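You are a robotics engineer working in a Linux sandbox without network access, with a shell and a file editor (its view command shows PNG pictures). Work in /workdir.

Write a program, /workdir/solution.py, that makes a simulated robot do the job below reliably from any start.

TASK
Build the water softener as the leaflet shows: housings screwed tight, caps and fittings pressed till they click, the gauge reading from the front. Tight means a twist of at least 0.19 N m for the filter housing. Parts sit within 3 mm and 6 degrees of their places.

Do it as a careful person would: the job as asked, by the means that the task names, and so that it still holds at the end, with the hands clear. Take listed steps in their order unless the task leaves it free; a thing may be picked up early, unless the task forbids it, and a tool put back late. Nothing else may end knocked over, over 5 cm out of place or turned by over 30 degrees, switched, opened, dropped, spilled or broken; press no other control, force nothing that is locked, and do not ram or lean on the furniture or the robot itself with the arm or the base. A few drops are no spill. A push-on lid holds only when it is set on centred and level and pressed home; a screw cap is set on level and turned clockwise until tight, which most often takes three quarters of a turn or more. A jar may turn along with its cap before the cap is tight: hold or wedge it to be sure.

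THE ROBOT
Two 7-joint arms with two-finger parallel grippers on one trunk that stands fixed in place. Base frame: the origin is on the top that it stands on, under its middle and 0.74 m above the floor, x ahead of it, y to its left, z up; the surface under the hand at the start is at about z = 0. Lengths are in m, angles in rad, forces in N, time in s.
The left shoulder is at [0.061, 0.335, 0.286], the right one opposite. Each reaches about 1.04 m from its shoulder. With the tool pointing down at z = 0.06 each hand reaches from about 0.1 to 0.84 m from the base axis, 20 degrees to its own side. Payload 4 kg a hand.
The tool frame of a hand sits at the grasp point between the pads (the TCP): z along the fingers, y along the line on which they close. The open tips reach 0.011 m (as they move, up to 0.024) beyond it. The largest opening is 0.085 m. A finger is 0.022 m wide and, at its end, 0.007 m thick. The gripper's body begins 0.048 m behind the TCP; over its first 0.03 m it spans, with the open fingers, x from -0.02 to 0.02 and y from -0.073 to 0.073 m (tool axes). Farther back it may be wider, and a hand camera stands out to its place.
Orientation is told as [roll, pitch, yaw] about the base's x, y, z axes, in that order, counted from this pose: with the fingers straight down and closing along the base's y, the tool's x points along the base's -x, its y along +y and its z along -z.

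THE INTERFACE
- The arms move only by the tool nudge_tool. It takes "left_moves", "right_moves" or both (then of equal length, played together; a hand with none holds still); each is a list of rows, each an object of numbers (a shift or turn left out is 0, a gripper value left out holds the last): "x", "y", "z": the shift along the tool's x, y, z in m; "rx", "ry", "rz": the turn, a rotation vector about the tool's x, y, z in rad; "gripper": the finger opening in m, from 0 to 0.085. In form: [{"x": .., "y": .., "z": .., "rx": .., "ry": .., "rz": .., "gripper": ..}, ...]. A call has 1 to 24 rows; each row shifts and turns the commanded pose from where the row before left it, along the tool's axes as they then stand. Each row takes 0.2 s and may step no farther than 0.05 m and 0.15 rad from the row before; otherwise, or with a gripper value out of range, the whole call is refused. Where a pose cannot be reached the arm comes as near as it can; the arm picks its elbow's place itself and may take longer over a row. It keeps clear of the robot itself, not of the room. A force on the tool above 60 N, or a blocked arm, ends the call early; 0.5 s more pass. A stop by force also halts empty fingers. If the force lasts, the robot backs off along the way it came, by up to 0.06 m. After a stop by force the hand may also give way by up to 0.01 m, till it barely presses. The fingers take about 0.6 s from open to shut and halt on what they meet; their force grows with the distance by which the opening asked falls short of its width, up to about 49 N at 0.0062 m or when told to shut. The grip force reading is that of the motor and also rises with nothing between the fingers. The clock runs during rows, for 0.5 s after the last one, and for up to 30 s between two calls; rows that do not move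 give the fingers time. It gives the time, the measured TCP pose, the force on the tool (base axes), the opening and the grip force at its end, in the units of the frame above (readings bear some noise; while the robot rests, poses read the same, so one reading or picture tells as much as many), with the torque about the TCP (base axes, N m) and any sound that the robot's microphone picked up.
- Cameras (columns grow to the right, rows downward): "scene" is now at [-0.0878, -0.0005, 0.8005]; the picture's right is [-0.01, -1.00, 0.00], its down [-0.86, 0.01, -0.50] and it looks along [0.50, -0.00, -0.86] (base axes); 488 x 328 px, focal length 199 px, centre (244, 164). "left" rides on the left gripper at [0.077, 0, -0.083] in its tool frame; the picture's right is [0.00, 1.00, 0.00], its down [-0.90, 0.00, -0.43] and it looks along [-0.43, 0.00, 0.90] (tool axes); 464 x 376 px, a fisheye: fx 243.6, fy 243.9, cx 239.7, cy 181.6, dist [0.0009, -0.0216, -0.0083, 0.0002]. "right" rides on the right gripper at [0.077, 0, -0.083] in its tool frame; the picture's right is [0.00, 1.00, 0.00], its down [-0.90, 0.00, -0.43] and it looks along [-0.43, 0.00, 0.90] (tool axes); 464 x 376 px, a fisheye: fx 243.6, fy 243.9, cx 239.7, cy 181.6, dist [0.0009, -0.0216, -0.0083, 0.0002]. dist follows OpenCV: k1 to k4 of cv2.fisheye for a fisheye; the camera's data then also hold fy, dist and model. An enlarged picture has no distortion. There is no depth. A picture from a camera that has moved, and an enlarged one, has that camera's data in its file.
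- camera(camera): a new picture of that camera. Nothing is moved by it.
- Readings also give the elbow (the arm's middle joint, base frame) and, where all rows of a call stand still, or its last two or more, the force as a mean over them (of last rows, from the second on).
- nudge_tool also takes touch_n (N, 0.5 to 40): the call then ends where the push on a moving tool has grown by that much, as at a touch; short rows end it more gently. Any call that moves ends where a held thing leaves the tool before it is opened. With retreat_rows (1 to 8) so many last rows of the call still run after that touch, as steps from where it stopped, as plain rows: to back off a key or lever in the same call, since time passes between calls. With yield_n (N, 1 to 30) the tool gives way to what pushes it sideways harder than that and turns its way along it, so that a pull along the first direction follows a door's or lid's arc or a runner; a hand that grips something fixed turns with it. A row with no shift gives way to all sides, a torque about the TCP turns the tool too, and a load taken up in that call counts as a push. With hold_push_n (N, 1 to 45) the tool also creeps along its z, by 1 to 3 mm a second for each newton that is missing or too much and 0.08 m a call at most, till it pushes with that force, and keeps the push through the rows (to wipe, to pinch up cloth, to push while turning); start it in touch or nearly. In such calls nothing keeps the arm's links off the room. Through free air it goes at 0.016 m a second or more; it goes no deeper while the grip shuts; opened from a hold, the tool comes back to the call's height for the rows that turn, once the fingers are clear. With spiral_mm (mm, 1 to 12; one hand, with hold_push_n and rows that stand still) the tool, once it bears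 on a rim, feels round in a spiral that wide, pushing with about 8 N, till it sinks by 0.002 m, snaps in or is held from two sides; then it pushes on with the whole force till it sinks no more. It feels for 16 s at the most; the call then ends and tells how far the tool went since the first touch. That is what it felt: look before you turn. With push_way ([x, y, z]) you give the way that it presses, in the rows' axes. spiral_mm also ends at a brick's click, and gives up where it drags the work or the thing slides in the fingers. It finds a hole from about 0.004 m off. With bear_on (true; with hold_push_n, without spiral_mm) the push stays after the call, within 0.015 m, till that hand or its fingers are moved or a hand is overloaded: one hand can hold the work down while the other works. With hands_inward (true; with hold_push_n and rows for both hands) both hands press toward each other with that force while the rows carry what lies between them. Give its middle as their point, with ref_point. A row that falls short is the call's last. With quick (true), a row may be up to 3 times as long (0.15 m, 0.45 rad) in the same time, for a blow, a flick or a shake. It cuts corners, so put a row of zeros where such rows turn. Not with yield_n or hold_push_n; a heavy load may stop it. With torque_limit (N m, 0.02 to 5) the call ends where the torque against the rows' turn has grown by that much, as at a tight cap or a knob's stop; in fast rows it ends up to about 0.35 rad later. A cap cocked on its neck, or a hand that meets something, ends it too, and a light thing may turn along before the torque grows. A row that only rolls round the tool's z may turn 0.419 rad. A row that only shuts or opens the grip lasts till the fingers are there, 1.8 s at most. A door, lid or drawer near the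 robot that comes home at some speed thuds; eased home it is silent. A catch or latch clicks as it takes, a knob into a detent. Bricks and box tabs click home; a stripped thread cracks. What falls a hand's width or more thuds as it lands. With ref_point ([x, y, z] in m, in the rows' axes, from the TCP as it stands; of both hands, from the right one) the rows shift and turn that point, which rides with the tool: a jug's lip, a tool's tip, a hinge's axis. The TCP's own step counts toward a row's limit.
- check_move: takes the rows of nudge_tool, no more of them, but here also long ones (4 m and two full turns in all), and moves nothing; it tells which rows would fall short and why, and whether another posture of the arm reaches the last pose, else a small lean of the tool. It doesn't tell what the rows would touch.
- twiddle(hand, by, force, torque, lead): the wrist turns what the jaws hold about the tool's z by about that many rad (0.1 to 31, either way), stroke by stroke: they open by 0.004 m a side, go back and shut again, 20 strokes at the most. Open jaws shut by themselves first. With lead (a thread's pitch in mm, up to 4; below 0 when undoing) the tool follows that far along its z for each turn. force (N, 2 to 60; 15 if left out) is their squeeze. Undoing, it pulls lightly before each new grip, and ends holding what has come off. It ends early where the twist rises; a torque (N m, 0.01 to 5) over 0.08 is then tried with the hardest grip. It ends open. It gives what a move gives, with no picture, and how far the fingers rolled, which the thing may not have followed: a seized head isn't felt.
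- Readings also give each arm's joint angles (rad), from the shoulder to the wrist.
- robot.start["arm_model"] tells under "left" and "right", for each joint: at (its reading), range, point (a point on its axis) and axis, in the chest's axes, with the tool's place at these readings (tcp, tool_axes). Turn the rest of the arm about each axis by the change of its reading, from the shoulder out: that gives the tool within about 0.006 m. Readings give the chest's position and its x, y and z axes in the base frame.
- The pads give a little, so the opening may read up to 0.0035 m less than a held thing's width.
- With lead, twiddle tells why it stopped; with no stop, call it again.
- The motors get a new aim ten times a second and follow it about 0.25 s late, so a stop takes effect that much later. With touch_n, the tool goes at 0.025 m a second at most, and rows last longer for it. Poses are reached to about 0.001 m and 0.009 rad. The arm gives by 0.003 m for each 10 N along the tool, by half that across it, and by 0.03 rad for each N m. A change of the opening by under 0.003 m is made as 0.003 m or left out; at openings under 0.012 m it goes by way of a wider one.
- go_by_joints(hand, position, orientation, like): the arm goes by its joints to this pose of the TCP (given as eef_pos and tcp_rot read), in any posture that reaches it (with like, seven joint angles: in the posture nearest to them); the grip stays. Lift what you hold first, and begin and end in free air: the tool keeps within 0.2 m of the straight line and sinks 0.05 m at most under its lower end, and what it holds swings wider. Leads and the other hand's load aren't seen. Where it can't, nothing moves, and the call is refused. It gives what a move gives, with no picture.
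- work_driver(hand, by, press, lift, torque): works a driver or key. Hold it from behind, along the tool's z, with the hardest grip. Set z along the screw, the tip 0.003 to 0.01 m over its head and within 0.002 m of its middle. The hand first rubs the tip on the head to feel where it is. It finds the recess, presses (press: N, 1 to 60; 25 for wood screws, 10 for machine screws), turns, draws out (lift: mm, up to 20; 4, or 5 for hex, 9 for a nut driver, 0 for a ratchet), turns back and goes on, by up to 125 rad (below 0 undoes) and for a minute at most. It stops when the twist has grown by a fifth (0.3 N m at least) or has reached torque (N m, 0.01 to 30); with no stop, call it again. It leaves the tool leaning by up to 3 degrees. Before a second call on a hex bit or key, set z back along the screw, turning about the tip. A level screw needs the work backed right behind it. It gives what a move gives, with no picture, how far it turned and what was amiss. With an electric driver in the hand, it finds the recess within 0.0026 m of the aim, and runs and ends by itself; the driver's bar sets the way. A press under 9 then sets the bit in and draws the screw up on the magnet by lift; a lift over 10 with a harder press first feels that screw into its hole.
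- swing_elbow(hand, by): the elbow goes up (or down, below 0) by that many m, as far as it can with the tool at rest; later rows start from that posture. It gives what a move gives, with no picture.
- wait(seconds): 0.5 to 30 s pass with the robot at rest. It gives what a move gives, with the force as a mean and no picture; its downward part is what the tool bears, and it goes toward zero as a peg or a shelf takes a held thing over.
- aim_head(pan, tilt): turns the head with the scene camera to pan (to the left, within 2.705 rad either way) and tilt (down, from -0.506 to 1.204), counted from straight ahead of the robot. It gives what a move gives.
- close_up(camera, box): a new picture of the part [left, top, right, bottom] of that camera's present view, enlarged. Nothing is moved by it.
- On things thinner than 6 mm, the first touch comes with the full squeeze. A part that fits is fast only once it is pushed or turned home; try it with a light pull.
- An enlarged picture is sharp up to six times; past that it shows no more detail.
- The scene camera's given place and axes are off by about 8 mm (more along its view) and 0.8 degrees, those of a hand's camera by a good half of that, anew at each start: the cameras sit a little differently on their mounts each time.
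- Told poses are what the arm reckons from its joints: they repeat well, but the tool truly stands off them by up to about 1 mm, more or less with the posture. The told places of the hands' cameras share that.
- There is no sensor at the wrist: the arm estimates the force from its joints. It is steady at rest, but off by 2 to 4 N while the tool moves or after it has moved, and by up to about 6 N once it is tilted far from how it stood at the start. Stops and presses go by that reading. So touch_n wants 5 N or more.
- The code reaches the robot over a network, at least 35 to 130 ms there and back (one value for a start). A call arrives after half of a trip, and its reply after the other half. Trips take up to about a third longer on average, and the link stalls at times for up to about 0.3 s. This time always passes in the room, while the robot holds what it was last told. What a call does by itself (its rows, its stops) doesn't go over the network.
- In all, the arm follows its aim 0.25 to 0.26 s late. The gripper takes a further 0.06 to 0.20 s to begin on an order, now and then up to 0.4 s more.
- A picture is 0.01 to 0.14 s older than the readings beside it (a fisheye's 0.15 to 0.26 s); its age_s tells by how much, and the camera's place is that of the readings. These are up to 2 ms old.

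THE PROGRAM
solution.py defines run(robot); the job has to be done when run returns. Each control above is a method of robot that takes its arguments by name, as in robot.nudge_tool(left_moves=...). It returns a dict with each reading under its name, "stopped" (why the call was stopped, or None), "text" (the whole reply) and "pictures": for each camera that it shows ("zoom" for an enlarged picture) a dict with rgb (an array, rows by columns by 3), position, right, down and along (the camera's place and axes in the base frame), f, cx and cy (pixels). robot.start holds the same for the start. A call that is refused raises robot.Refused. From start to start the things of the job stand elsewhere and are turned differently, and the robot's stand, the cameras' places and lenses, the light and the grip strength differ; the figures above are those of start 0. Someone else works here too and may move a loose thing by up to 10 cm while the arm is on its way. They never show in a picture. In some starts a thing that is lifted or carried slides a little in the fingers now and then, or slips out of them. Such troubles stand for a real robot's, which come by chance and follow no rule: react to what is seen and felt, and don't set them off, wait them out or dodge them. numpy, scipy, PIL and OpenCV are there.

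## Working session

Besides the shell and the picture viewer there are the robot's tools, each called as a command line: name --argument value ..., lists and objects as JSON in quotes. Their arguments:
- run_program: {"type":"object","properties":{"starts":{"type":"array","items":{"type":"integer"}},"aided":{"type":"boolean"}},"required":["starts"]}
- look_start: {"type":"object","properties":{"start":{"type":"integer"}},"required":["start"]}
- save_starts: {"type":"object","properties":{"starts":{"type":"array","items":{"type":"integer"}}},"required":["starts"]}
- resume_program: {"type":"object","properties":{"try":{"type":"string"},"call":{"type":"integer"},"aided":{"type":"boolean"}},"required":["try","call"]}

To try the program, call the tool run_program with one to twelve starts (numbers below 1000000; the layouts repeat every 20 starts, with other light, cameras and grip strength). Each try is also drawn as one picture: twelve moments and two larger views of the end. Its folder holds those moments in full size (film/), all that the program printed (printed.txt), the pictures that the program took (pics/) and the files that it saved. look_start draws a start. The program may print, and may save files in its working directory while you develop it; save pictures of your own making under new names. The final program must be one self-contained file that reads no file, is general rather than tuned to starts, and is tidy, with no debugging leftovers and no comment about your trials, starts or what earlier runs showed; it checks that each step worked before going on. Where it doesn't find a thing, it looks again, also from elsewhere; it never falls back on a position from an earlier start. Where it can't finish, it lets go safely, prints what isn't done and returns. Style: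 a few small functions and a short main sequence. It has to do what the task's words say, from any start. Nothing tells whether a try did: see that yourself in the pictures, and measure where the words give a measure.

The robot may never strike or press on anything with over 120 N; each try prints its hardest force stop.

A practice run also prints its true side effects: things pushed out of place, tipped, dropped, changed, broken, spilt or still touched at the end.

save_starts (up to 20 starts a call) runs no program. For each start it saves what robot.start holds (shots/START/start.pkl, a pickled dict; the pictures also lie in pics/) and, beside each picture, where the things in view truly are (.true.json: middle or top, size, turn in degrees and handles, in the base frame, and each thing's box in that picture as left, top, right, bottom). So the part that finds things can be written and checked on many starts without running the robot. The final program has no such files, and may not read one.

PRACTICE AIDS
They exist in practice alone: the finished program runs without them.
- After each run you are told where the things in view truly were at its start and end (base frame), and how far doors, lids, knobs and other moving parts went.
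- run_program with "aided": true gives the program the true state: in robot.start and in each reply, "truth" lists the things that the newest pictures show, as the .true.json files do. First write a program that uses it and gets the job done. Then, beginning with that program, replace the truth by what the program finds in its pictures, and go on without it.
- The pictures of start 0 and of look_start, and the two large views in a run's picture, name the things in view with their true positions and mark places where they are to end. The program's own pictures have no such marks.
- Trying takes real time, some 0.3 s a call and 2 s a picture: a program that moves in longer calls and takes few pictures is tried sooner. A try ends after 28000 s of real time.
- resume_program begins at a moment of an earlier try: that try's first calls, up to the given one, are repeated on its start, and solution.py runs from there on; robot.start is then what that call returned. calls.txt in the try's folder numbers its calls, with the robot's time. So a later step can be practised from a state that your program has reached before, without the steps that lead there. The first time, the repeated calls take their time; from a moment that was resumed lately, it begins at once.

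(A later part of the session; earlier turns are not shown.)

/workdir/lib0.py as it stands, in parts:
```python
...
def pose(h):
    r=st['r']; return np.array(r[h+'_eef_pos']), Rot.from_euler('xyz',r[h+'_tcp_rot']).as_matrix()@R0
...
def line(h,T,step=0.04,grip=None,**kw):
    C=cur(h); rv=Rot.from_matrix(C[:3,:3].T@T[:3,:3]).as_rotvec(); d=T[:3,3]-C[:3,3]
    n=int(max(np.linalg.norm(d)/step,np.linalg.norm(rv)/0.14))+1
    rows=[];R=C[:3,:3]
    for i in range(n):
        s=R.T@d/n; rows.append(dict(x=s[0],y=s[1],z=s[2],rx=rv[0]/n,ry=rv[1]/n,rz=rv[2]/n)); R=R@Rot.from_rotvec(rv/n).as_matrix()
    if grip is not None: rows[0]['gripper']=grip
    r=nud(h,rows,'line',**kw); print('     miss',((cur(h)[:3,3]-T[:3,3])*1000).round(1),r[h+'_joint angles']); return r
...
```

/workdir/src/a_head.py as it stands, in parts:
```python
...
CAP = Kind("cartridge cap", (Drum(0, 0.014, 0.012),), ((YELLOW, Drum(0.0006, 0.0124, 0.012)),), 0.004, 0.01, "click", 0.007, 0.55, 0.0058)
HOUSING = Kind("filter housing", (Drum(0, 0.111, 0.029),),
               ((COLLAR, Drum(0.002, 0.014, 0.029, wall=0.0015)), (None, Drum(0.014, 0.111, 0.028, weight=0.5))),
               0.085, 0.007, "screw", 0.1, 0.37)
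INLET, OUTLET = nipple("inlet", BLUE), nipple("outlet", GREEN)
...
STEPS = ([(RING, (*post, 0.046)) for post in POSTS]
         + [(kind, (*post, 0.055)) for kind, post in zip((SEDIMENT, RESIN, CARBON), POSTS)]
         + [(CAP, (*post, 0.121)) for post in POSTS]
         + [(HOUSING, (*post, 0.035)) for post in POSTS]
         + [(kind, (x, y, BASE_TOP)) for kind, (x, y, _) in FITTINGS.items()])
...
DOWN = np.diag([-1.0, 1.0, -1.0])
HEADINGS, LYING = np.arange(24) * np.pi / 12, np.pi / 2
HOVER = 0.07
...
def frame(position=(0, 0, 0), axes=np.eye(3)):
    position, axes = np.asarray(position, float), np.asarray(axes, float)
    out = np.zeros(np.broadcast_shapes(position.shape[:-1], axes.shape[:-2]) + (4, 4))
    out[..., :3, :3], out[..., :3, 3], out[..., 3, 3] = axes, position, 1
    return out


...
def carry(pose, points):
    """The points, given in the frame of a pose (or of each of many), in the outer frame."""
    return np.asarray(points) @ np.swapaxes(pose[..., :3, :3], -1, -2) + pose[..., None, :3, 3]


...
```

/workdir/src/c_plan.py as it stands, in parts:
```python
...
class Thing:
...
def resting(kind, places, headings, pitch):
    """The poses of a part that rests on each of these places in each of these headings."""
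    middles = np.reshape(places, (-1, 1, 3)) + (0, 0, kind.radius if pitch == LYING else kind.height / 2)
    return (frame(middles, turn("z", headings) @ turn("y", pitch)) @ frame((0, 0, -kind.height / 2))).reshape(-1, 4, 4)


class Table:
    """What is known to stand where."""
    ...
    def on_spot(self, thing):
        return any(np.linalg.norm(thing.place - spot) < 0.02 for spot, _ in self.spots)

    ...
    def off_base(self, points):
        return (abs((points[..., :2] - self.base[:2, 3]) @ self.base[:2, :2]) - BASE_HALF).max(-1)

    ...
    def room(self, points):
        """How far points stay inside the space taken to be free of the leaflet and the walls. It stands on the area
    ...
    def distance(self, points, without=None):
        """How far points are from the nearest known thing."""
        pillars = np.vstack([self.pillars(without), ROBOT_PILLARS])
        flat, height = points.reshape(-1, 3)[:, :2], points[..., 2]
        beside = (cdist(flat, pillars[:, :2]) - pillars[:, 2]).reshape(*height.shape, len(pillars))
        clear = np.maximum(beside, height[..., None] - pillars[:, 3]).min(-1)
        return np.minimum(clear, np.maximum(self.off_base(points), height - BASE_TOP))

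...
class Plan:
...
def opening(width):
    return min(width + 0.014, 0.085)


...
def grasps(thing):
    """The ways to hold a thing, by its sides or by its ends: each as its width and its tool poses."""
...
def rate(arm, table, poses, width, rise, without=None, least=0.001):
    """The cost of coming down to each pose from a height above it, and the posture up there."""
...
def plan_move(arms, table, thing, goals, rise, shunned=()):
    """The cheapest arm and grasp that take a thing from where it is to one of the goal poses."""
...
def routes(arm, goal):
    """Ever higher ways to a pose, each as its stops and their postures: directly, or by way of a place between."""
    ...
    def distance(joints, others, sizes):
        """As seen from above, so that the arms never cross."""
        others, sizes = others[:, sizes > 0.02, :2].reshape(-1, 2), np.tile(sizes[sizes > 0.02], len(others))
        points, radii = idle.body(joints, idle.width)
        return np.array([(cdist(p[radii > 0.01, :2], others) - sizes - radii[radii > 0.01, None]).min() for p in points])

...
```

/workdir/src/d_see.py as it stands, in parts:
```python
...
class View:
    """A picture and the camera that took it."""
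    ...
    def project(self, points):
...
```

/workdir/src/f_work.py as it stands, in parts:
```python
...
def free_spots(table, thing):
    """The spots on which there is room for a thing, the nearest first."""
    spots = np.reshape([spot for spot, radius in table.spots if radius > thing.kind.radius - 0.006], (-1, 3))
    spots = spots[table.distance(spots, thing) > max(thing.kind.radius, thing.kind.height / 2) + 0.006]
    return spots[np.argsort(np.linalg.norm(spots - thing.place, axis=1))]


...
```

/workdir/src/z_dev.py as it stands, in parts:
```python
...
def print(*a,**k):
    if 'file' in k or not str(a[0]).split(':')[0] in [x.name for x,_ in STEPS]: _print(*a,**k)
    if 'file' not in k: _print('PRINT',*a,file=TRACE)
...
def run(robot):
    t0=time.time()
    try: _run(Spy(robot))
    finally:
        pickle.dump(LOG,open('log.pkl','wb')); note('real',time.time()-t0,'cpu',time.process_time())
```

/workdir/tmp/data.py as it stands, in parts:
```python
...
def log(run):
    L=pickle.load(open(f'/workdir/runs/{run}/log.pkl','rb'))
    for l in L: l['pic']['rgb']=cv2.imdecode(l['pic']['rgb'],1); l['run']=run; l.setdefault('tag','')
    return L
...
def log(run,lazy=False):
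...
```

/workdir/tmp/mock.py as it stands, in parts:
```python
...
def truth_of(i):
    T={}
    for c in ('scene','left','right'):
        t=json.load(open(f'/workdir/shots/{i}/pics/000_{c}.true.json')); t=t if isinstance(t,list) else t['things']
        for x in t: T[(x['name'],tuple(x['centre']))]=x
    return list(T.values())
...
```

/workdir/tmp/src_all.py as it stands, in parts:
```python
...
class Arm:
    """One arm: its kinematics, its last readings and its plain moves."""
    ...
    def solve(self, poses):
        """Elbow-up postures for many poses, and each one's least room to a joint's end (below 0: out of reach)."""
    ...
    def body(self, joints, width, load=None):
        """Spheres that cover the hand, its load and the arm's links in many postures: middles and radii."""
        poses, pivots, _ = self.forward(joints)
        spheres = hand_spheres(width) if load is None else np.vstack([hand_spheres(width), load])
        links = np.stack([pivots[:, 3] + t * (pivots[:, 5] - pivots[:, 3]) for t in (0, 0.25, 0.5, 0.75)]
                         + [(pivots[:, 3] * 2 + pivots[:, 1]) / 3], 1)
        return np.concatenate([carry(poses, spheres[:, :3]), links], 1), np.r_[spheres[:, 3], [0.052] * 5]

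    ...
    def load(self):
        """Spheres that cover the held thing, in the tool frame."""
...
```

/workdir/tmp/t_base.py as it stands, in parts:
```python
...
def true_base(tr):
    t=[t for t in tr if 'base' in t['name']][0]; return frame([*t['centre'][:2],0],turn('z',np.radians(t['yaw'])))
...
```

View /workdir/runs/026_start16/film.png

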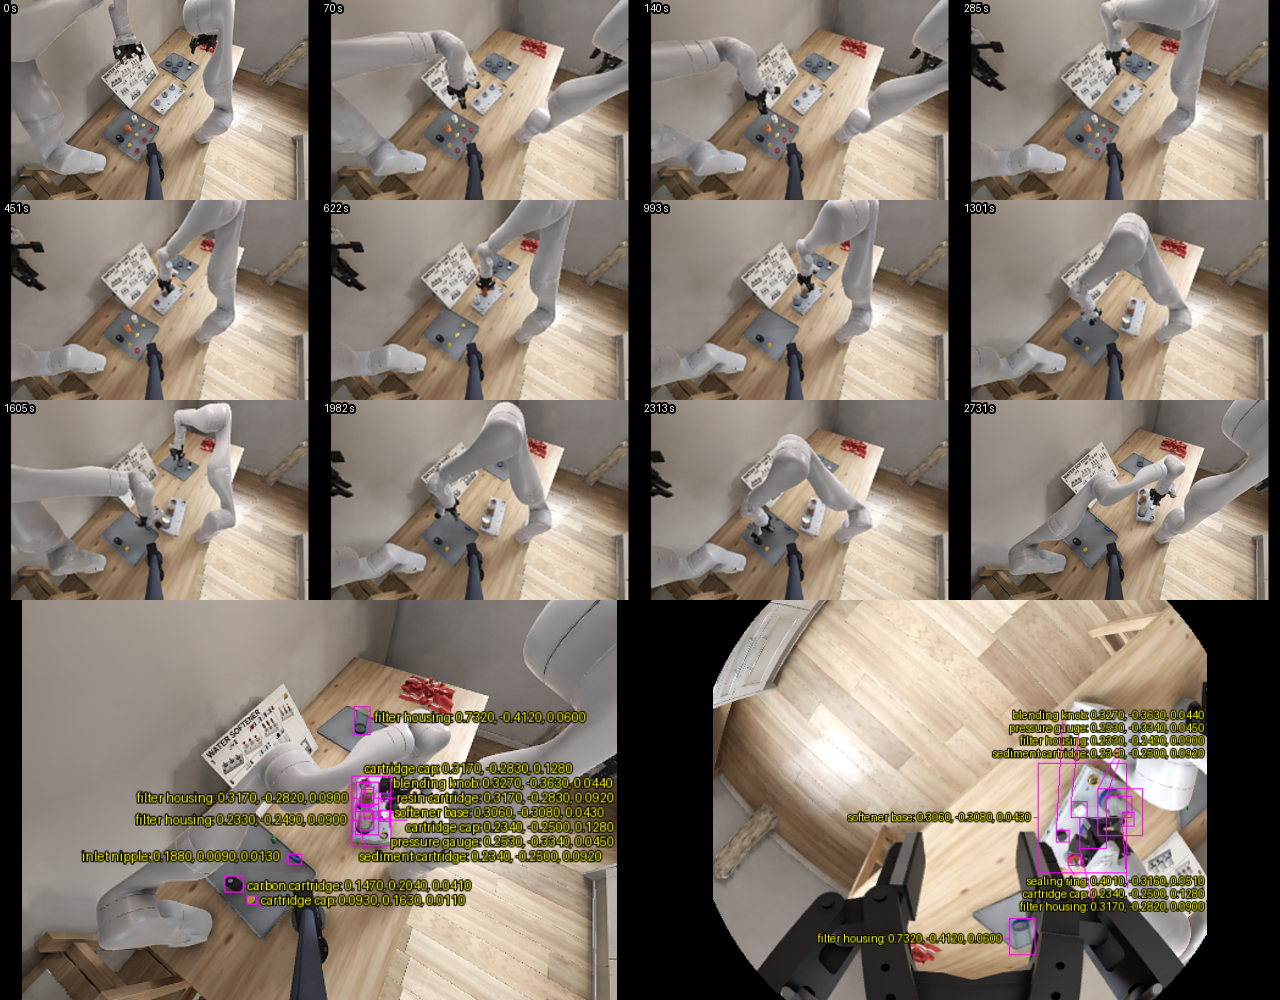

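```bash
cd /workdir && grep -E "^[0-9]+ [0-9.]+ L " runs/026_start16/trace.txt | awk '$1<352' | tail -4 | cut -c1-200; sed -n 352,353p runs/026_start16/calls.txt | cut -c1-500; grep -E "^352 " runs/026_start16/trace.txt
```

```text
73 206.8 L swing<travel<go<outlook {'off': 0.01} [0.1804, -0.0559, 0.2595] [0.0, 0.0, 1.045] F [1.4, 0.9, 1.1] w 0.0853 0.0  
89 234.3 L swing<travel<make_room<go {'off': 0.0} [0.2354, 0.1966, 0.2996] [-0.002, 0.0, 1.047] F [0.1, -0.8, 1.3] w 0.0853 0.0  
93 241.0 L slide<travel<make_room<go  [0.235, 0.1971, 0.4402] [-0.002, 0.0, 1.047] F [0.3, 0.0, -0.2] w 0.0853 0.1  
94 243.7 L swing<travel<make_room<go {'off': 0.01} [0.3184, 0.354, 0.4597] [-0.002, -0.004, 2.087] F [-0.8, -5.0, 0.0] w 0.0848 0.2  
352 628.7 s go_by_joints
353 629.9 s nudge_tool
352 628.7 L swing<travel<make_room<go {'off': 0.23} [0.3107, 0.3637, 0.4657] [-0.044, 0.121, 1.937] F [-3.4, -2.6, 2.8] w 0.0853 0.1 STOP stopped (left hand): the arm was blocked (hand on something outside) 
```

```bash
cd /workdir && grep -n -E "refine|STOP stopped|PRINT|RESULT" runs/026_start16/trace.txt | grep -v "STOP touch" | awk -F: '$1>330' | grep -v "swing<travel<make_room" | cut -c1-190 | head -40
```

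```text
332:324 588.5 R slide<lower<set_down<bring {'touch_n': 8} [0.1772, -0.0139, 0.0668] [0.005, -0.004, -1.834] F [0.6, -1.9, 1.7] w 0.0348 28.5 STOP stopped in row 15 (right hand): touch 
351:    refine 1 marks 2 off 0.7 mm 0.2 [ 0.3877 -0.1914] -55.3 | true [0.387, -0.191] -55.0
356:347 623.1 R slide<lower<insert<place {'touch_n': 8} [0.409, -0.1744, 0.1179] [0.002, -0.005, 2.969] F [0.0, -2.1, 1.4] w 0.0348 27.5 STOP stopped in row 4 (right hand): touch 
361:RESULT ok resin cartridge 68
364:PRINT carbon cartridge: the arm was stopped on its way
369:PRINT carbon cartridge: the arm was stopped on its way
374:PRINT carbon cartridge: the arm was stopped on its way
379:PRINT carbon cartridge: the arm was stopped on its way
383:PRINT carbon cartridge: the arm was stopped on its way
387:PRINT carbon cartridge: the arm was stopped on its way
391:PRINT carbon cartridge: the arm was stopped on its way
395:PRINT carbon cartridge: the arm was stopped on its way
399:PRINT carbon cartridge: the arm was stopped on its way
403:PRINT carbon cartridge: the arm was stopped on its way
407:PRINT carbon cartridge: the arm was stopped on its way
411:PRINT carbon cartridge: the arm was stopped on its way
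412:RESULT FAIL carbon cartridge 26 False
413:PRINT the carbon cartridge could not be fitted
429:    refine 1 marks 3 off 0.7 mm 0.1 [ 0.387  -0.1915] -55.1 | true [0.387, -0.191] -55.0
433:396 685.3 R slide<lower<insert<place {'touch_n': 8} [0.3586, -0.1021, 0.1502] [0.002, 0.0, 2.184] F [0.0, -2.2, 0.3] w 0.0232 38.6 STOP stopped in row 16 (right hand): touch 
455:    refine 1 marks 4 off 0.3 mm 0.2 [ 0.3873 -0.1914] -54.9 | true [0.387, -0.191] -55.0
459:421 719.6 R slide<lower<insert<place {'touch_n': 8} [0.4107, -0.1753, 0.1528] [-0.002, -0.002, 1.132] F [-0.2, -1.2, 0.0] w 0.024 39.1 STOP stopped in row 15 (right hand): touch 
462:424 740.4 R slide<lower<insert<place {'touch_n': 8} [0.4115, -0.1759, 0.1491] [0.002, -0.002, 1.127] F [-1.1, -1.8, 2.2] w 0.024 39.5 STOP stopped in row 3 (right hand): touch 
482:    refine 1 marks 3 off 0.3 mm 0.1 [ 0.3874 -0.1916] -55.0 | true [0.387, -0.191] -55.0
488:449 781.2 R slide<lower<insert<place {'touch_n': 8} [0.3595, -0.1015, 0.1461] [0.0, 0.002, 2.445] F [-0.5, -2.6, 2.1] w 0.0575 32.2 STOP stopped in row 3 (right hand): touch 
504:465 877.2 R slide<lower<touch_top<screw_home {'touch_n': 8} [0.359, -0.1016, 0.1695] [0.0, -0.003, 2.098] F [0.0, -1.9, 1.8] w 0.0 36.7 STOP stopped in row 12 (right hand): touch 
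522:    refine 1 marks 3 off 0.3 mm 0.1 [ 0.3872 -0.1915] -55.1 | true [0.387, -0.191] -55.0
528:487 914.9 R slide<lower<insert<place {'touch_n': 8} [0.41, -0.1776, 0.1484] [0.003, -0.156, 1.655] F [-0.9, -0.8, 0.6] w 0.0575 32.6 STOP stopped in row 3 (right hand): touch 
545:504 1015.6 R slide<lower<touch_top<screw_home {'touch_n': 8} [0.4107, -0.175, 0.1694] [0.002, 0.004, 1.818] F [-0.6, -3.9, 1.8] w 0.0 37.5 STOP stopped in row 12 (right hand): touch 
567:524 1057.3 R slide<lower<set_down<bring {'touch_n': 8} [0.745, -0.3101, 0.0365] [-0.025, 1.258, 3.119] F [0.1, 0.5, 1.9] w 0.0168 36.3 STOP stopped in row 11 (right hand): touch 
587:543 1091.6 R slide<travel<insert<place  [0.2882, -0.1187, 0.1315] [0.002, -0.012, 0.085] F [1.7, -2.6, 1.3] w 0.0168 37.7 STOP stopped in row 2 (right hand): the force on the tool passed
589:    refine 1 marks 0 off 0.0 mm 0.0 [ 0.3872 -0.1915] -55.1 | true [0.241, -0.176] -31.0
599:    refine 4 marks 0 off 0.0 mm 0.0 [ 0.2722 -0.1955] -31.6 | true [0.241, -0.176] -31.0
600:PRINT inlet nipple: the base is not to be seen
604:562 1122.2 R slide<lower<put_aside<recover {'touch_n': 8} [0.269, 0.0772, 0.0423] [0.0, -0.003, 3.133] F [0.5, -2.5, 0.3] w 0.0168 38.3 STOP stopped in row 16 (right hand): touch 
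621:    refine 1 marks 0 off 0.0 mm 0.0 [ 0.3872 -0.1915] -55.1 | true [0.238, -0.195] -33.0
631:    refine 4 marks 0 off 0.0 mm 0.0 [ 0.2682 -0.2125] -33.2 | true [0.239, -0.193] -33.0
632:PRINT inlet nipple: the base is not to be seen
635:594 1170.5 R slide<lower<put_aside<recover {'touch_n': 8} [0.6703, -0.345, 0.0449] [0.002, 0.15, -3.136] F [-1.9, -2.0, 0.7] w 0.0168 39.5 STOP stopped in row 16 (right hand): touch 
654:612 1199.1 R slide<travel<insert<place  [0.287, -0.1221, 0.1247] [-0.007, 0.007, 0.087] F [0.2, -3.8, 0.1] w 0.0168 39.3 STOP stopped in row 3 (right hand): the force on the tool passed 
```

```bash
cd /workdir && sed -n 555,590p runs/026_start16/trace.txt | grep -v picture | cut -c1-220
```

```text
512 1036.7 R slide<approach<pick<bring {'touch_n': 8} [0.3772, -0.3889, 0.0574] [0.002, -0.3, -0.949] F [0.3, -2.1, -0.1] w 0.0307 0.1  
    examine inlet nipple 2 0.58  [ 0.3782 -0.3906  0.0085] tilt 90 | err 1.2 -0.6 -0.5 true tilt 90
515 1040.5 R slide<approach<pick<bring {'touch_n': 8} [0.3775, -0.3916, 0.0282] [0.0, -0.3, -0.943] F [1.1, -1.9, 0.5] w 0.0307 0.0  
516 1041.7 R grip<pick<bring<_run  [0.3779, -0.3916, 0.0282] [0.0, -0.3, -0.943] F [1.1, -1.8, 0.5] w 0.0168 36.0  
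517 1042.7 R slide<rise<pick<bring  [0.3783, -0.3917, 0.0583] [0.002, -0.3, -0.943] F [0.5, -2.2, -1.5] w 0.0168 36.1  
518 1043.8 R slide<travel<set_down<bring  [0.3781, -0.3904, 0.1345] [-0.003, -0.297, -0.941] F [1.5, -2.9, -1.8] w 0.0168 36.0  
519 1048.2 R swing<travel<set_down<bring {'off': 0.01} [0.5942, -0.2772, 0.1028] [0.588, 0.36, -1.876] F [0.1, -2.2, -0.1] w 0.0168 35.8  
520 1051.9 R swing<travel<set_down<bring {'off': 0.01} [0.7446, -0.3101, 0.1347] [0.011, 1.269, -3.133] F [0.2, 1.2, -0.7] w 0.0168 36.2  
521 1053.1 R slide<travel<set_down<bring  [0.745, -0.3101, 0.0546] [0.012, 1.27, -3.129] F [0.6, -1.0, 0.1] w 0.0168 35.8  
    hold inlet nipple sunk 0 [ 0.7645 -0.3102  0.0555] tilt 0 | err 0.5 -0.2 -1.5 true tilt 0
524 1057.3 R slide<lower<set_down<bring {'touch_n': 8} [0.745, -0.3101, 0.0365] [-0.025, 1.258, 3.119] F [0.1, 0.5, 1.9] w 0.0168 36.3 STOP stopped in row 11 (right hand): touch 
525 1058.3 R grip<release<set_down<bring  [0.7449, -0.31, 0.0369] [-0.021, 1.262, 3.123] F [-0.3, 0.9, 2.1] w 0.0307 0.1  
526 1059.5 R slide<rise<set_down<bring  [0.7434, -0.3101, 0.0854] [-0.01, 1.271, 3.131] F [-0.2, 0.5, -1.1] w 0.0307 0.1  
== plan inlet nipple right final cost 4.6 width 0.017 lean 0.0 0.0 [ 0.2861 -0.1218  0.034 ] cpu 212
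527 1060.6 R slide<travel<go<approach  [0.7429, -0.3099, 0.1457] [-0.012, 1.271, 3.131] F [0.3, 0.7, -0.7] w 0.0307 0.0  
528 1065.2 R swing<travel<go<approach {'off': 0.06} [0.7547, -0.3103, 0.1464] [0.241, 0.59, -2.67] F [0.6, -1.4, -0.2] w 0.0307 0.1  
529 1070.0 R swing<travel<go<approach {'off': 0.03} [0.7641, -0.3103, 0.1459] [0.0, 0.005, -2.354] F [-0.2, -2.9, 0.7] w 0.0307 0.1  
530 1070.9 R slide<travel<go<approach  [0.765, -0.3105, 0.1151] [0.002, 0.007, -2.354] F [0.3, -2.6, 0.8] w 0.0307 0.2  
531 1071.7 R grip<approach<pick<bring  [0.764, -0.3104, 0.1132] [0.0, 0.002, -2.354] F [1.1, -2.1, -0.3] w 0.0307 0.0  
    examine inlet nipple 1 0.63  [ 0.7646 -0.3121  0.0255] tilt 0 | err -0.4 -2.1 -0.5 true tilt 0
534 1076.0 R slide<approach<pick<bring {'touch_n': 8} [0.7644, -0.3126, 0.0678] [-0.002, 0.002, -2.354] F [0.5, -4.1, 1.1] w 0.0307 0.1  
    examine inlet nipple 2 0.64  [ 0.7645 -0.3121  0.0255] tilt 0 | err -0.5 -2.1 -0.5 true tilt 0
537 1079.6 R slide<approach<pick<bring {'touch_n': 8} [0.7648, -0.3117, 0.0426] [0.002, -0.004, -2.363] F [-0.1, -2.1, -0.3] w 0.0307 0.0  
538 1080.8 R grip<pick<bring<_run  [0.7643, -0.3117, 0.0424] [0.002, -0.004, -2.363] F [0.1, -2.0, -0.1] w 0.0168 37.4  
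539 1081.9 R slide<rise<pick<bring  [0.7643, -0.3118, 0.0729] [0.002, -0.004, -2.363] F [0.5, -2.7, -1.5] w 0.0168 37.8  
540 1083.3 R slide<travel<insert<place  [0.7643, -0.3117, 0.1527] [0.002, -0.004, -2.361] F [0.5, -1.9, -0.3] w 0.0168 37.6  
541 1087.5 R swing<travel<insert<place {'off': 0.04} [0.5248, -0.2172, 0.1528] [0.007, 0.0, -1.143] F [1.2, -3.5, 1.2] w 0.0168 37.6  
542 1090.5 R swing<travel<insert<place {'off': 0.03} [0.2883, -0.1203, 0.1546] [0.003, -0.011, 0.084] F [6.5, -0.7, 0.3] w 0.0168 37.7  
543 1091.6 R slide<travel<insert<place  [0.2882, -0.1187, 0.1315] [0.002, -0.012, 0.085] F [1.7, -2.6, 1.3] w 0.0168 37.7 STOP stopped in row 2 (right hand): the force on the tool passed its limit at 60 N (the readings a
    refine 1 marks 0 off 0.0 mm 0.0 [ 0.3872 -0.1915] -55.1 | true [0.241, -0.176] -31.0
546 1094.6 R swing<travel<go<tour {'off': 0.01} [0.3187, -0.1753, 0.2057] [-0.003, -0.007, -0.352] F [0.0, -0.5, 0.9] w 0.0168 38.1  
```

```bash
cd /workdir && cat tmp/t_base.py | head -30; cat > tmp/rp.py <<'EOF'
from t_base import *
import types
KINDS={k.name:k for k,_ in STEPS}
def plans(run):
    L=pickle.load(open(f'/workdir/runs/{run}/log.pkl','rb'))
    return [(i,l['n'],l['plan']) for i,l in enumerate(L) if 'plan' in l]
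def state(run,n):
    "the last plan made at or before call n"
    p=[x for x in plans(run) if x[1]<=n][-1][2]
    st=int(run.split('start')[1])%20
    r=types.SimpleNamespace(start=pickle.load(open(f'/workdir/shots/{st}/start.pkl','rb')))
    arms=[]
    for side,j,aim,w in p['arms']:
        a=Arm(r,side); a.joints,a.aim,a.pose,a.width=j,aim,aim,w; arms.append(a)
    tb=Table(); tb.base=p['base']; tb.spots=p['spots']; tb.things=[Thing(KINDS[k],pose,s) for k,pose,s in p['things']]
    return arms,tb,tb.things[p['thing']],p['seat'],p['shunned']
def tool(p,rpy): return frame(p,Rotation.from_euler('xyz',rpy).as_matrix()@DOWN)
EOF
cat > tmp/t1.py <<'EOF'
from rp import *
arms,tb,th,seat,sh=state('026_start16',539)
a=arms[0]; a.aim=a.pose=tool([0.7643,-0.3118,0.0729],[0.002,-0.004,-2.363]); a.joints=a.solve(a.aim[None])[0][0]; a.width=0.0168
a.held=th,np.linalg.inv(tool([0.7643,-0.3117,0.0424],[0.002,-0.004,-2.363]))@th.pose
goal=tool([0.2882,-0.1187,0.111],[0.002,-0.012,0.085])
for stops,joints in routes(a,goal):
    way=np.linspace(joints[:-1],joints[1:],24).reshape(-1,7); P,R=a.body(way,a.width,a.load())
    print(round(stops[0][2,3],3),len(stops),'things',round((tb.distance(P,th)-R).min(),4),'room',round((tb.room(P)-R).min(),4))
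EOF
cd tmp && OMP_NUM_THREADS=1 python t1.py | head -40
```

```text
from data import *
from mock import build
import time
M=build('a_head','b_arm','c_plan','d_see','e_find','f_work'); globals().update({k:v for k,v in M.__dict__.items() if not k.startswith('__')})
def true_base(tr):
    t=[t for t in tr if 'base' in t['name']][0]; return frame([*t['centre'][:2],0],turn('z',np.radians(t['yaw'])))
def tool(l): return frame(l['read'][l['cam']+'_eef_pos'],Rotation.from_euler('xyz',l['read'][l['cam']+'_tcp_rot']).as_matrix()@DOWN)
def g(a,b): d,t=gap(a,b); return f'{d*1000:.1f}mm/{np.degrees(t):.1f}'
if __name__=='__main__':
    from mock import truth_of
    import vis0
    pics=[(i,pickle.load(open(f'/workdir/shots/{i}/start.pkl','rb'))['pictures']['scene'],true_base(truth_of(i))) for i in range(20)]
    pics+=[(r,vis0.load(f'/workdir/runs/{r}/pics/000_scene.png'),true_base(sum([l['truth'] for l in log(r)[:6]],[]))) for r in runs('018_*')]
    for i,p,T in pics:
        t0=time.time(); v=View(p); G=guess_base(v); R=[fit_base([v],x,(0.004,0.002)) for x in G]
        print(i,[f'{g(x,T)}:{s:.2f}' for x,s in R],round(time.time()-t0,1))
0.073 2 things -0.0326 room -0.0311
0.073 3 things -0.0371 room 0.0072
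0.073 3 things -0.0299 room -0.0037
0.093 2 things -0.033 room -0.024
0.093 3 things -0.0371 room 0.0157
0.093 3 things -0.0298 room 0.0036
0.113 2 things -0.03 room -0.0169
0.113 3 things -0.0336 room 0.0242
0.113 3 things -0.0298 room 0.0111
0.133 2 things -0.0269 room -0.0049
0.133 3 things -0.0245 room 0.035
0.133 3 things -0.0283 room 0.0217
0.153 2 things -0.0204 room 0.0066
0.153 3 things -0.0143 room 0.0416
0.153 3 things -0.0255 room 0.032
```

```bash
cd /workdir && for r in 14 17 19; do grep -n -E "no hand gets|no free way" runs/026_start$r/trace.txt | awk -F: '{print $1, $2, $3}' | awk 'NR==1 || $1-p>12 {print} {p=$1}' ; done; grep -B9 -m1 "no free way" runs/026_start19/trace.txt | cut -c1-170; grep -B12 -m1 "no hand gets" runs/026_start17/trace.txt | cut -c1-170; grep -B12 -m1 "no hand gets" runs/026_start19/trace.txt | cut -c1-170
```

```text
504 PRINT cartridge cap  no hand gets at it
745 PRINT outlet nipple  no hand gets at it
386 PRINT cartridge cap  no hand gets at it
771 PRINT filter housing  no hand gets at it
959 PRINT inlet nipple  there is no free way for the hand
1031 PRINT inlet nipple  there is no free way for the hand
853 1283.6 L slide<approach<pick<bring {'touch_n': 8} [0.2747, 0.3119, 0.0311] [0.002, -0.602, 2.082] F [2.9, -1.6, 1.7] w 0.0311 0.1  
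854 1284.7 L grip<pick<bring<_run  [0.2747, 0.3118, 0.0311] [-0.009, -0.599, 2.087] F [2.8, -0.9, 2.2] w 0.0163 39.5  
855 1285.8 L slide<rise<pick<bring  [0.2745, 0.3117, 0.0615] [0.0, -0.599, 2.082] F [2.8, -1.2, 0.3] w 0.0163 40.5  
  REFUSED swing<travel<set_down<bring left {'position': [0.275, 0.449, 0.061], 'orientation': [0.0, 0.972, -1.563], 'like': [0.561, 0.921, 0.0, 2.473, 1.177, 0.854, 2.858
856 1287.0 L slide<rise<travel<set_down  [0.2745, 0.3119, 0.112] [0.0, -0.597, 2.082] F [1.3, 0.0, 1.9] w 0.0163 40.2  
  REFUSED swing<travel<travel<set_down left {'position': [0.275, 0.449, 0.061], 'orientation': [0.0, 0.972, -1.563], 'like': [0.561, 0.921, 0.0, 2.473, 1.177, 0.854, 2.85
857 1288.2 L slide<rise<travel<travel  [0.2745, 0.3117, 0.162] [0.0, -0.599, 2.082] F [1.5, -0.6, 0.7] w 0.0163 39.5  
  REFUSED swing<travel<travel<travel left {'position': [0.275, 0.449, 0.061], 'orientation': [0.0, 0.972, -1.563], 'like': [0.561, 0.921, 0.0, 2.473, 1.177, 0.854, 2.858]
858 1289.5 L slide<rise<travel<travel  [0.2745, 0.3121, 0.2118] [0.0, -0.599, 2.084] F [2.5, -0.1, 3.3] w 0.0163 40.2  
PRINT inlet nipple: there is no free way for the hand
361   picture 88 look<confirm<follow_hints<search left [163, 73, 241, 151]
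    examine cartridge cap 1 0.76  [0.4025 0.2211 0.011 ] tilt 180 | err 0.5 -0.9 4.0 true tilt 180
362 600.8 L slide<travel<go<outlook  [0.3834, 0.1717, 0.3403] [0.002, 0.0, -3.14] F [1.5, -1.0, 0.0] w 0.0432 0.0  
363 604.9 L swing<travel<go<outlook {'off': 0.04} [0.202, 0.3212, 0.3401] [0.004, -0.002, -1.567] F [2.1, -1.4, 0.6] w 0.0432 0.0  
364 606.0 L slide<travel<go<outlook  [0.2027, 0.3211, 0.2593] [0.0, -0.002, -1.569] F [0.6, -0.6, 1.3] w 0.0432 0.0  
366   picture 89 look<confirm<follow_hints<search left [318, 147, 396, 225]
367 609.3 L swing<travel<go<outlook {'off': 0.04} [0.3804, 0.274, 0.2987] [0.004, 0.0, -2.1] F [0.3, -2.0, 0.4] w 0.0432 0.0  
368 611.4 L swing<travel<go<outlook {'off': 0.01} [0.5395, 0.1841, 0.2599] [0.0, -0.004, -2.62] F [0.3, -0.3, 0.3] w 0.0432 0.1  
370   picture 90 look<confirm<follow_hints<search left [135, 148, 213, 226]
    examine cartridge cap 2 0.74  [0.4026 0.2215 0.011 ] tilt 180 | err 0.6 -0.5 4.0 true tilt 180
== plan cartridge cap NONE cpu 166
== plan cartridge cap NONE cpu 166
PRINT cartridge cap: no hand gets at it
773 1164.4 R swing<travel<go<outlook {'off': 0.05} [0.2009, 0.0466, 0.2603] [-0.002, -0.003, 0.003] F [0.0, 0.4, 0.0] w 0.0777 0.0  
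775   picture 203 look<overviews<search<find_part right 
776 1168.0 R swing<travel<go<outlook {'off': 0.05} [0.1794, -0.0881, 0.2603] [0.0, -0.001, 0.002] F [0.9, 0.1, 0.5] w 0.0777 0.0  
778   picture 204 look<confirm<follow_hints<search right [91, 110, 264, 283]
    examine filter housing 1 0.54  [ 0.2773 -0.234   0.033 ] tilt 90 | err 0.3 0.0 0.0 true tilt 90
779 1172.2 R swing<travel<go<outlook {'off': 0.01} [0.3138, -0.0979, 0.2601] [-0.005, -0.002, -1.045] F [0.6, 1.1, 0.8] w 0.0777 0.1  
781   picture 205 look<confirm<follow_hints<search right [124, 143, 232, 250]
782 1180.4 R swing<travel<go<outlook {'off': 0.01} [0.2411, -0.3705, 0.2601] [0.0, 0.002, 2.098] F [0.6, 0.2, -0.1] w 0.0777 0.0  
784   picture 206 look<confirm<follow_hints<search right [123, 144, 231, 251]
    examine filter housing 2 0.44  [ 0.2763 -0.2335  0.033 ] tilt 90 | err -0.7 0.5 0.0 true tilt 90
== plan filter housing NONE cpu 199
== plan filter housing NONE cpu 199
PRINT filter housing: no hand gets at it
```

```bash
cd /workdir/tmp && cat > t1.py <<'EOF'
from rp import *
for run,n in (('026_start14',492),('026_start14',665),('026_start17',371),('026_start19',785)):
    arms,tb,th,seat,sh=state(run,n)
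    loc=carry(np.linalg.inv(tb.base),[th.middle])[0]
    print(run,th.kind.name,'pitch',round(th.pitch,2),'in base frame',loc.round(3),'axis',(tb.base[:3,:3].T@th.pose[:3,2]).round(2),'off base',tb.off_base(th.middle).round(3),'spots',len(free_spots(tb,th)),'seated',[t.kind.name[:4] for t in tb.things if t.seated][-4:])
    for a in arms:
        for w,P in grasps(th):
            c,_=rate(a,tb,P,opening(w),HOVER,th); low,room=a.solve(P); ok=room>0.03
            pts,R=a.body(low[ok],opening(w)); d=(np.minimum(tb.distance(pts,th),pts[...,2])-R).min(1) if ok.any() else np.array([-9])
            print('  ',a.side,w,'picks',np.isfinite(c).sum(),'of',len(c),'reach',ok.sum(),'best clear',d.max().round(4), 'room',(tb.room(pts)-R).min(1).max().round(3) if ok.any() else '')
EOF
OMP_NUM_THREADS=1 python t1.py; grep -n -m1 -B7 "no free way" ../runs/026_start14/trace.txt | cut -c1-150 | head -0
```

```text
026_start14 filter housing pitch 0.0 in base frame [ 0.31 -0.03  0.06] axis [0. 0. 1.] off base 0.171 spots 1 seated ['cart', 'carb', 'sedi', 'resi']
   right 0.058 picks 207 of 312 reach 229 best clear 0.04 room 0.112
   left 0.058 picks 18 of 312 reach 23 best clear 0.0401 room 0.099
026_start14 blending knob pitch 0.0 in base frame [ 0.41 -0.17  0.01] axis [0. 0. 1.] off base 0.273 spots 11 seated ['inle', 'filt', 'sedi', 'resi']
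   right 0.026 picks 48 of 312 reach 192 best clear 0.0113 room 0.027
   left 0.026 picks 0 of 312 reach 0 best clear -9 room 
026_start17 filter housing pitch 0.0 in base frame [ 0.27 -0.24  0.06] axis [0. 0. 1.] off base 0.172 spots 1 seated ['carb', 'sedi', 'resi', 'cart']
   left 0.058 picks 183 of 312 reach 206 best clear 0.0401 room 0.116
   right 0.058 picks 226 of 312 reach 257 best clear 0.041 room 0.116
026_start19 inlet nipple pitch 1.57 in base frame [ 0.15 -0.1   0.01] axis [-0.96 -0.27 -0.  ] off base 0.037 spots 9 seated ['seal', 'carb', 'cart', 'cart']
   right 0.017 picks 0 of 26 reach 6 best clear -0.005 room 0.222
   right 0.043 picks 2 of 26 reach 14 best clear 0.0142 room 0.233
   left 0.017 picks 4 of 26 reach 11 best clear 0.0067 room 0.222
   left 0.043 picks 3 of 26 reach 26 best clear 0.0147 room 0.234
```

```bash
cd /workdir/tmp && cat > t1.py <<'EOF'
from rp import *
for run,n,kind in (('026_start14',492,CAP),('026_start14',665,OUTLET),('026_start17',371,CAP),('026_start19',785,HOUSING)):
    arms,tb,th,seat,sh=state(run,n); th=[t for t in tb.things if t.kind is kind and t.pitch and not tb.on_spot(t)][0]
    loc=carry(np.linalg.inv(tb.base),[th.middle])[0]
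    print(run,th.kind.name,'pitch',round(th.pitch,2),'in base frame',loc.round(3),'axis',(tb.base[:3,:3].T@th.pose[:3,2]).round(2),'off base',tb.off_base(th.middle).round(3),'spots',len(free_spots(tb,th)),'seated',[t.kind.name[:4] for t in tb.things if t.seated][-4:])
    for a in arms:
        for w,P in grasps(th):
            c,_=rate(a,tb,P,opening(w),HOVER,th); low,room=a.solve(P); ok=room>0.03
            pts,R=a.body(low[ok],opening(w)); d=(np.minimum(tb.distance(pts,th),pts[...,2])-R).min(1) if ok.any() else np.array([-9])
            print('  ',a.side,w,'picks',np.isfinite(c).sum(),'of',len(c),'reach',ok.sum(),'best clear',d.max().round(4), 'room',(tb.room(pts)-R).min(1).max().round(3) if ok.any() else '')
    for s in free_spots(tb,th)[:6]:
        for pitch,H in ((0,HEADINGS[::2]),(LYING,HEADINGS[::4])):
            p=plan_move(arms,tb,th,resting(kind,s,H,pitch),0.03); print('     spot',s.round(2),round(pitch,1),p and (p.arm.side,round(p.cost,1)),end=';')
        print()
EOF
OMP_NUM_THREADS=1 python t1.py
```

```text
026_start14 cartridge cap pitch 3.14 in base frame [-0.04  0.1   0.01] axis [ 0. -0. -1.] off base 0.036 spots 9 seated ['cart', 'carb', 'sedi', 'resi']
   right 0.024 picks 46 of 312 reach 257 best clear 0.0092 room 0.056
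   left 0.024 picks 45 of 312 reach 260 best clear 0.0092 room 0.064
     spot [0.27 0.08 0.  ] 0 None;     spot [0.27 0.08 0.  ] 1.6 None;
     spot [0.22 0.03 0.  ] 0 None;     spot [0.22 0.03 0.  ] 1.6 None;
     spot [ 0.18 -0.01  0.  ] 0 None;     spot [ 0.18 -0.01  0.  ] 1.6 None;
     spot [0.22 0.13 0.  ] 0 None;     spot [0.22 0.13 0.  ] 1.6 None;
     spot [0.17 0.08 0.  ] 0 None;     spot [0.17 0.08 0.  ] 1.6 None;
     spot [0.12 0.04 0.  ] 0 None;     spot [0.12 0.04 0.  ] 1.6 None;
026_start14 outlet nipple pitch 1.57 in base frame [-0.14  0.07  0.01] axis [-1.   -0.07 -0.  ] off base 0.008 spots 10 seated ['inle', 'filt', 'sedi', 'resi']
   right 0.017 picks 0 of 26 reach 25 best clear -0.0103 room 0.099
   right 0.043 picks 0 of 26 reach 13 best clear 0.0016 room 0.103
   left 0.017 picks 0 of 26 reach 23 best clear -0.0102 room 0.099
   left 0.043 picks 0 of 26 reach 24 best clear 0.0003 room 0.114
     spot [0.22 0.03 0.  ] 0 None;     spot [0.22 0.03 0.  ] 1.6 None;
     spot [0.27 0.08 0.  ] 0 None;     spot [0.27 0.08 0.  ] 1.6 None;
     spot [ 0.18 -0.01  0.  ] 0 None;     spot [ 0.18 -0.01  0.  ] 1.6 None;
     spot [0.17 0.08 0.  ] 0 None;     spot [0.17 0.08 0.  ] 1.6 None;
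     spot [0.22 0.13 0.  ] 0 None;     spot [0.22 0.13 0.  ] 1.6 None;
     spot [0.12 0.04 0.  ] 0 None;     spot [0.12 0.04 0.  ] 1.6 None;
026_start17 cartridge cap pitch 3.14 in base frame [-0.02  0.08  0.01] axis [ 0. -0. -1.] off base 0.017 spots 8 seated ['carb', 'sedi', 'resi', 'cart']
   left 0.024 picks 1 of 312 reach 220 best clear 0.0031 room 0.09
   right 0.024 picks 2 of 312 reach 211 best clear 0.0018 room 0.095
     spot [0.38 0.36 0.  ] 0 None;     spot [0.38 0.36 0.  ] 1.6 None;
     spot [0.44 0.37 0.  ] 0 None;     spot [0.44 0.37 0.  ] 1.6 None;
     spot [0.32 0.37 0.  ] 0 None;     spot [0.32 0.37 0.  ] 1.6 None;
     spot [0.38 0.44 0.  ] 0 None;     spot [0.38 0.44 0.  ] 1.6 None;
     spot [0.44 0.44 0.  ] 0 None;     spot [0.44 0.44 0.  ] 1.6 None;
     spot [0.32 0.44 0.  ] 0 None;     spot [0.32 0.44 0.  ] 1.6 None;
026_start19 filter housing pitch 1.57 in base frame [0.29 0.09 0.03] axis [1.   0.04 0.  ] off base 0.154 spots 1 seated ['seal', 'carb', 'cart', 'cart']
   right 0.058 picks 8 of 26 reach 10 best clear 0.0112 room 0.071
   left 0.058 picks 11 of 26 reach 17 best clear 0.0118 room 0.071
     spot [ 0.32 -0.22  0.  ] 0 None;     spot [ 0.32 -0.22  0.  ] 1.6 ('right', np.float64(4.6));
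```

```bash
cd /workdir/tmp && cat > t1.py <<'EOF'
from t_base import *
from mock import truth_of
ims=[]
for i in range(20):
    s=pickle.load(open(f'/workdir/shots/{i}/start.pkl','rb')); im=np.ascontiguousarray(s['pictures']['scene']['rgb']); T=true_base(truth_of(i))
    cv2.putText(im,f"{i} yaw {np.degrees(np.arctan2(T[1,0],T[0,0])):.0f}",(5,20),0,0.7,(255,255,0),2)
    v=View(s['pictures']['scene'])
    for d in (0.2,0.3):
        pts=v.project(carry(T,[(x,d,0) for x in (-0.5,0.5)])).astype(int); cv2.line(im,tuple(map(int,pts[0])),tuple(map(int,pts[1])),(255,0,0),1)
    ims.append(cv2.resize(im,(390,262),interpolation=cv2.INTER_AREA))
cv2.imwrite('a.png',np.vstack([np.hstack(ims[r*4:r*4+4]) for r in range(5)])[...,::-1])
EOF
OMP_NUM_THREADS=1 python t1.py
```

```text
(no output)
```

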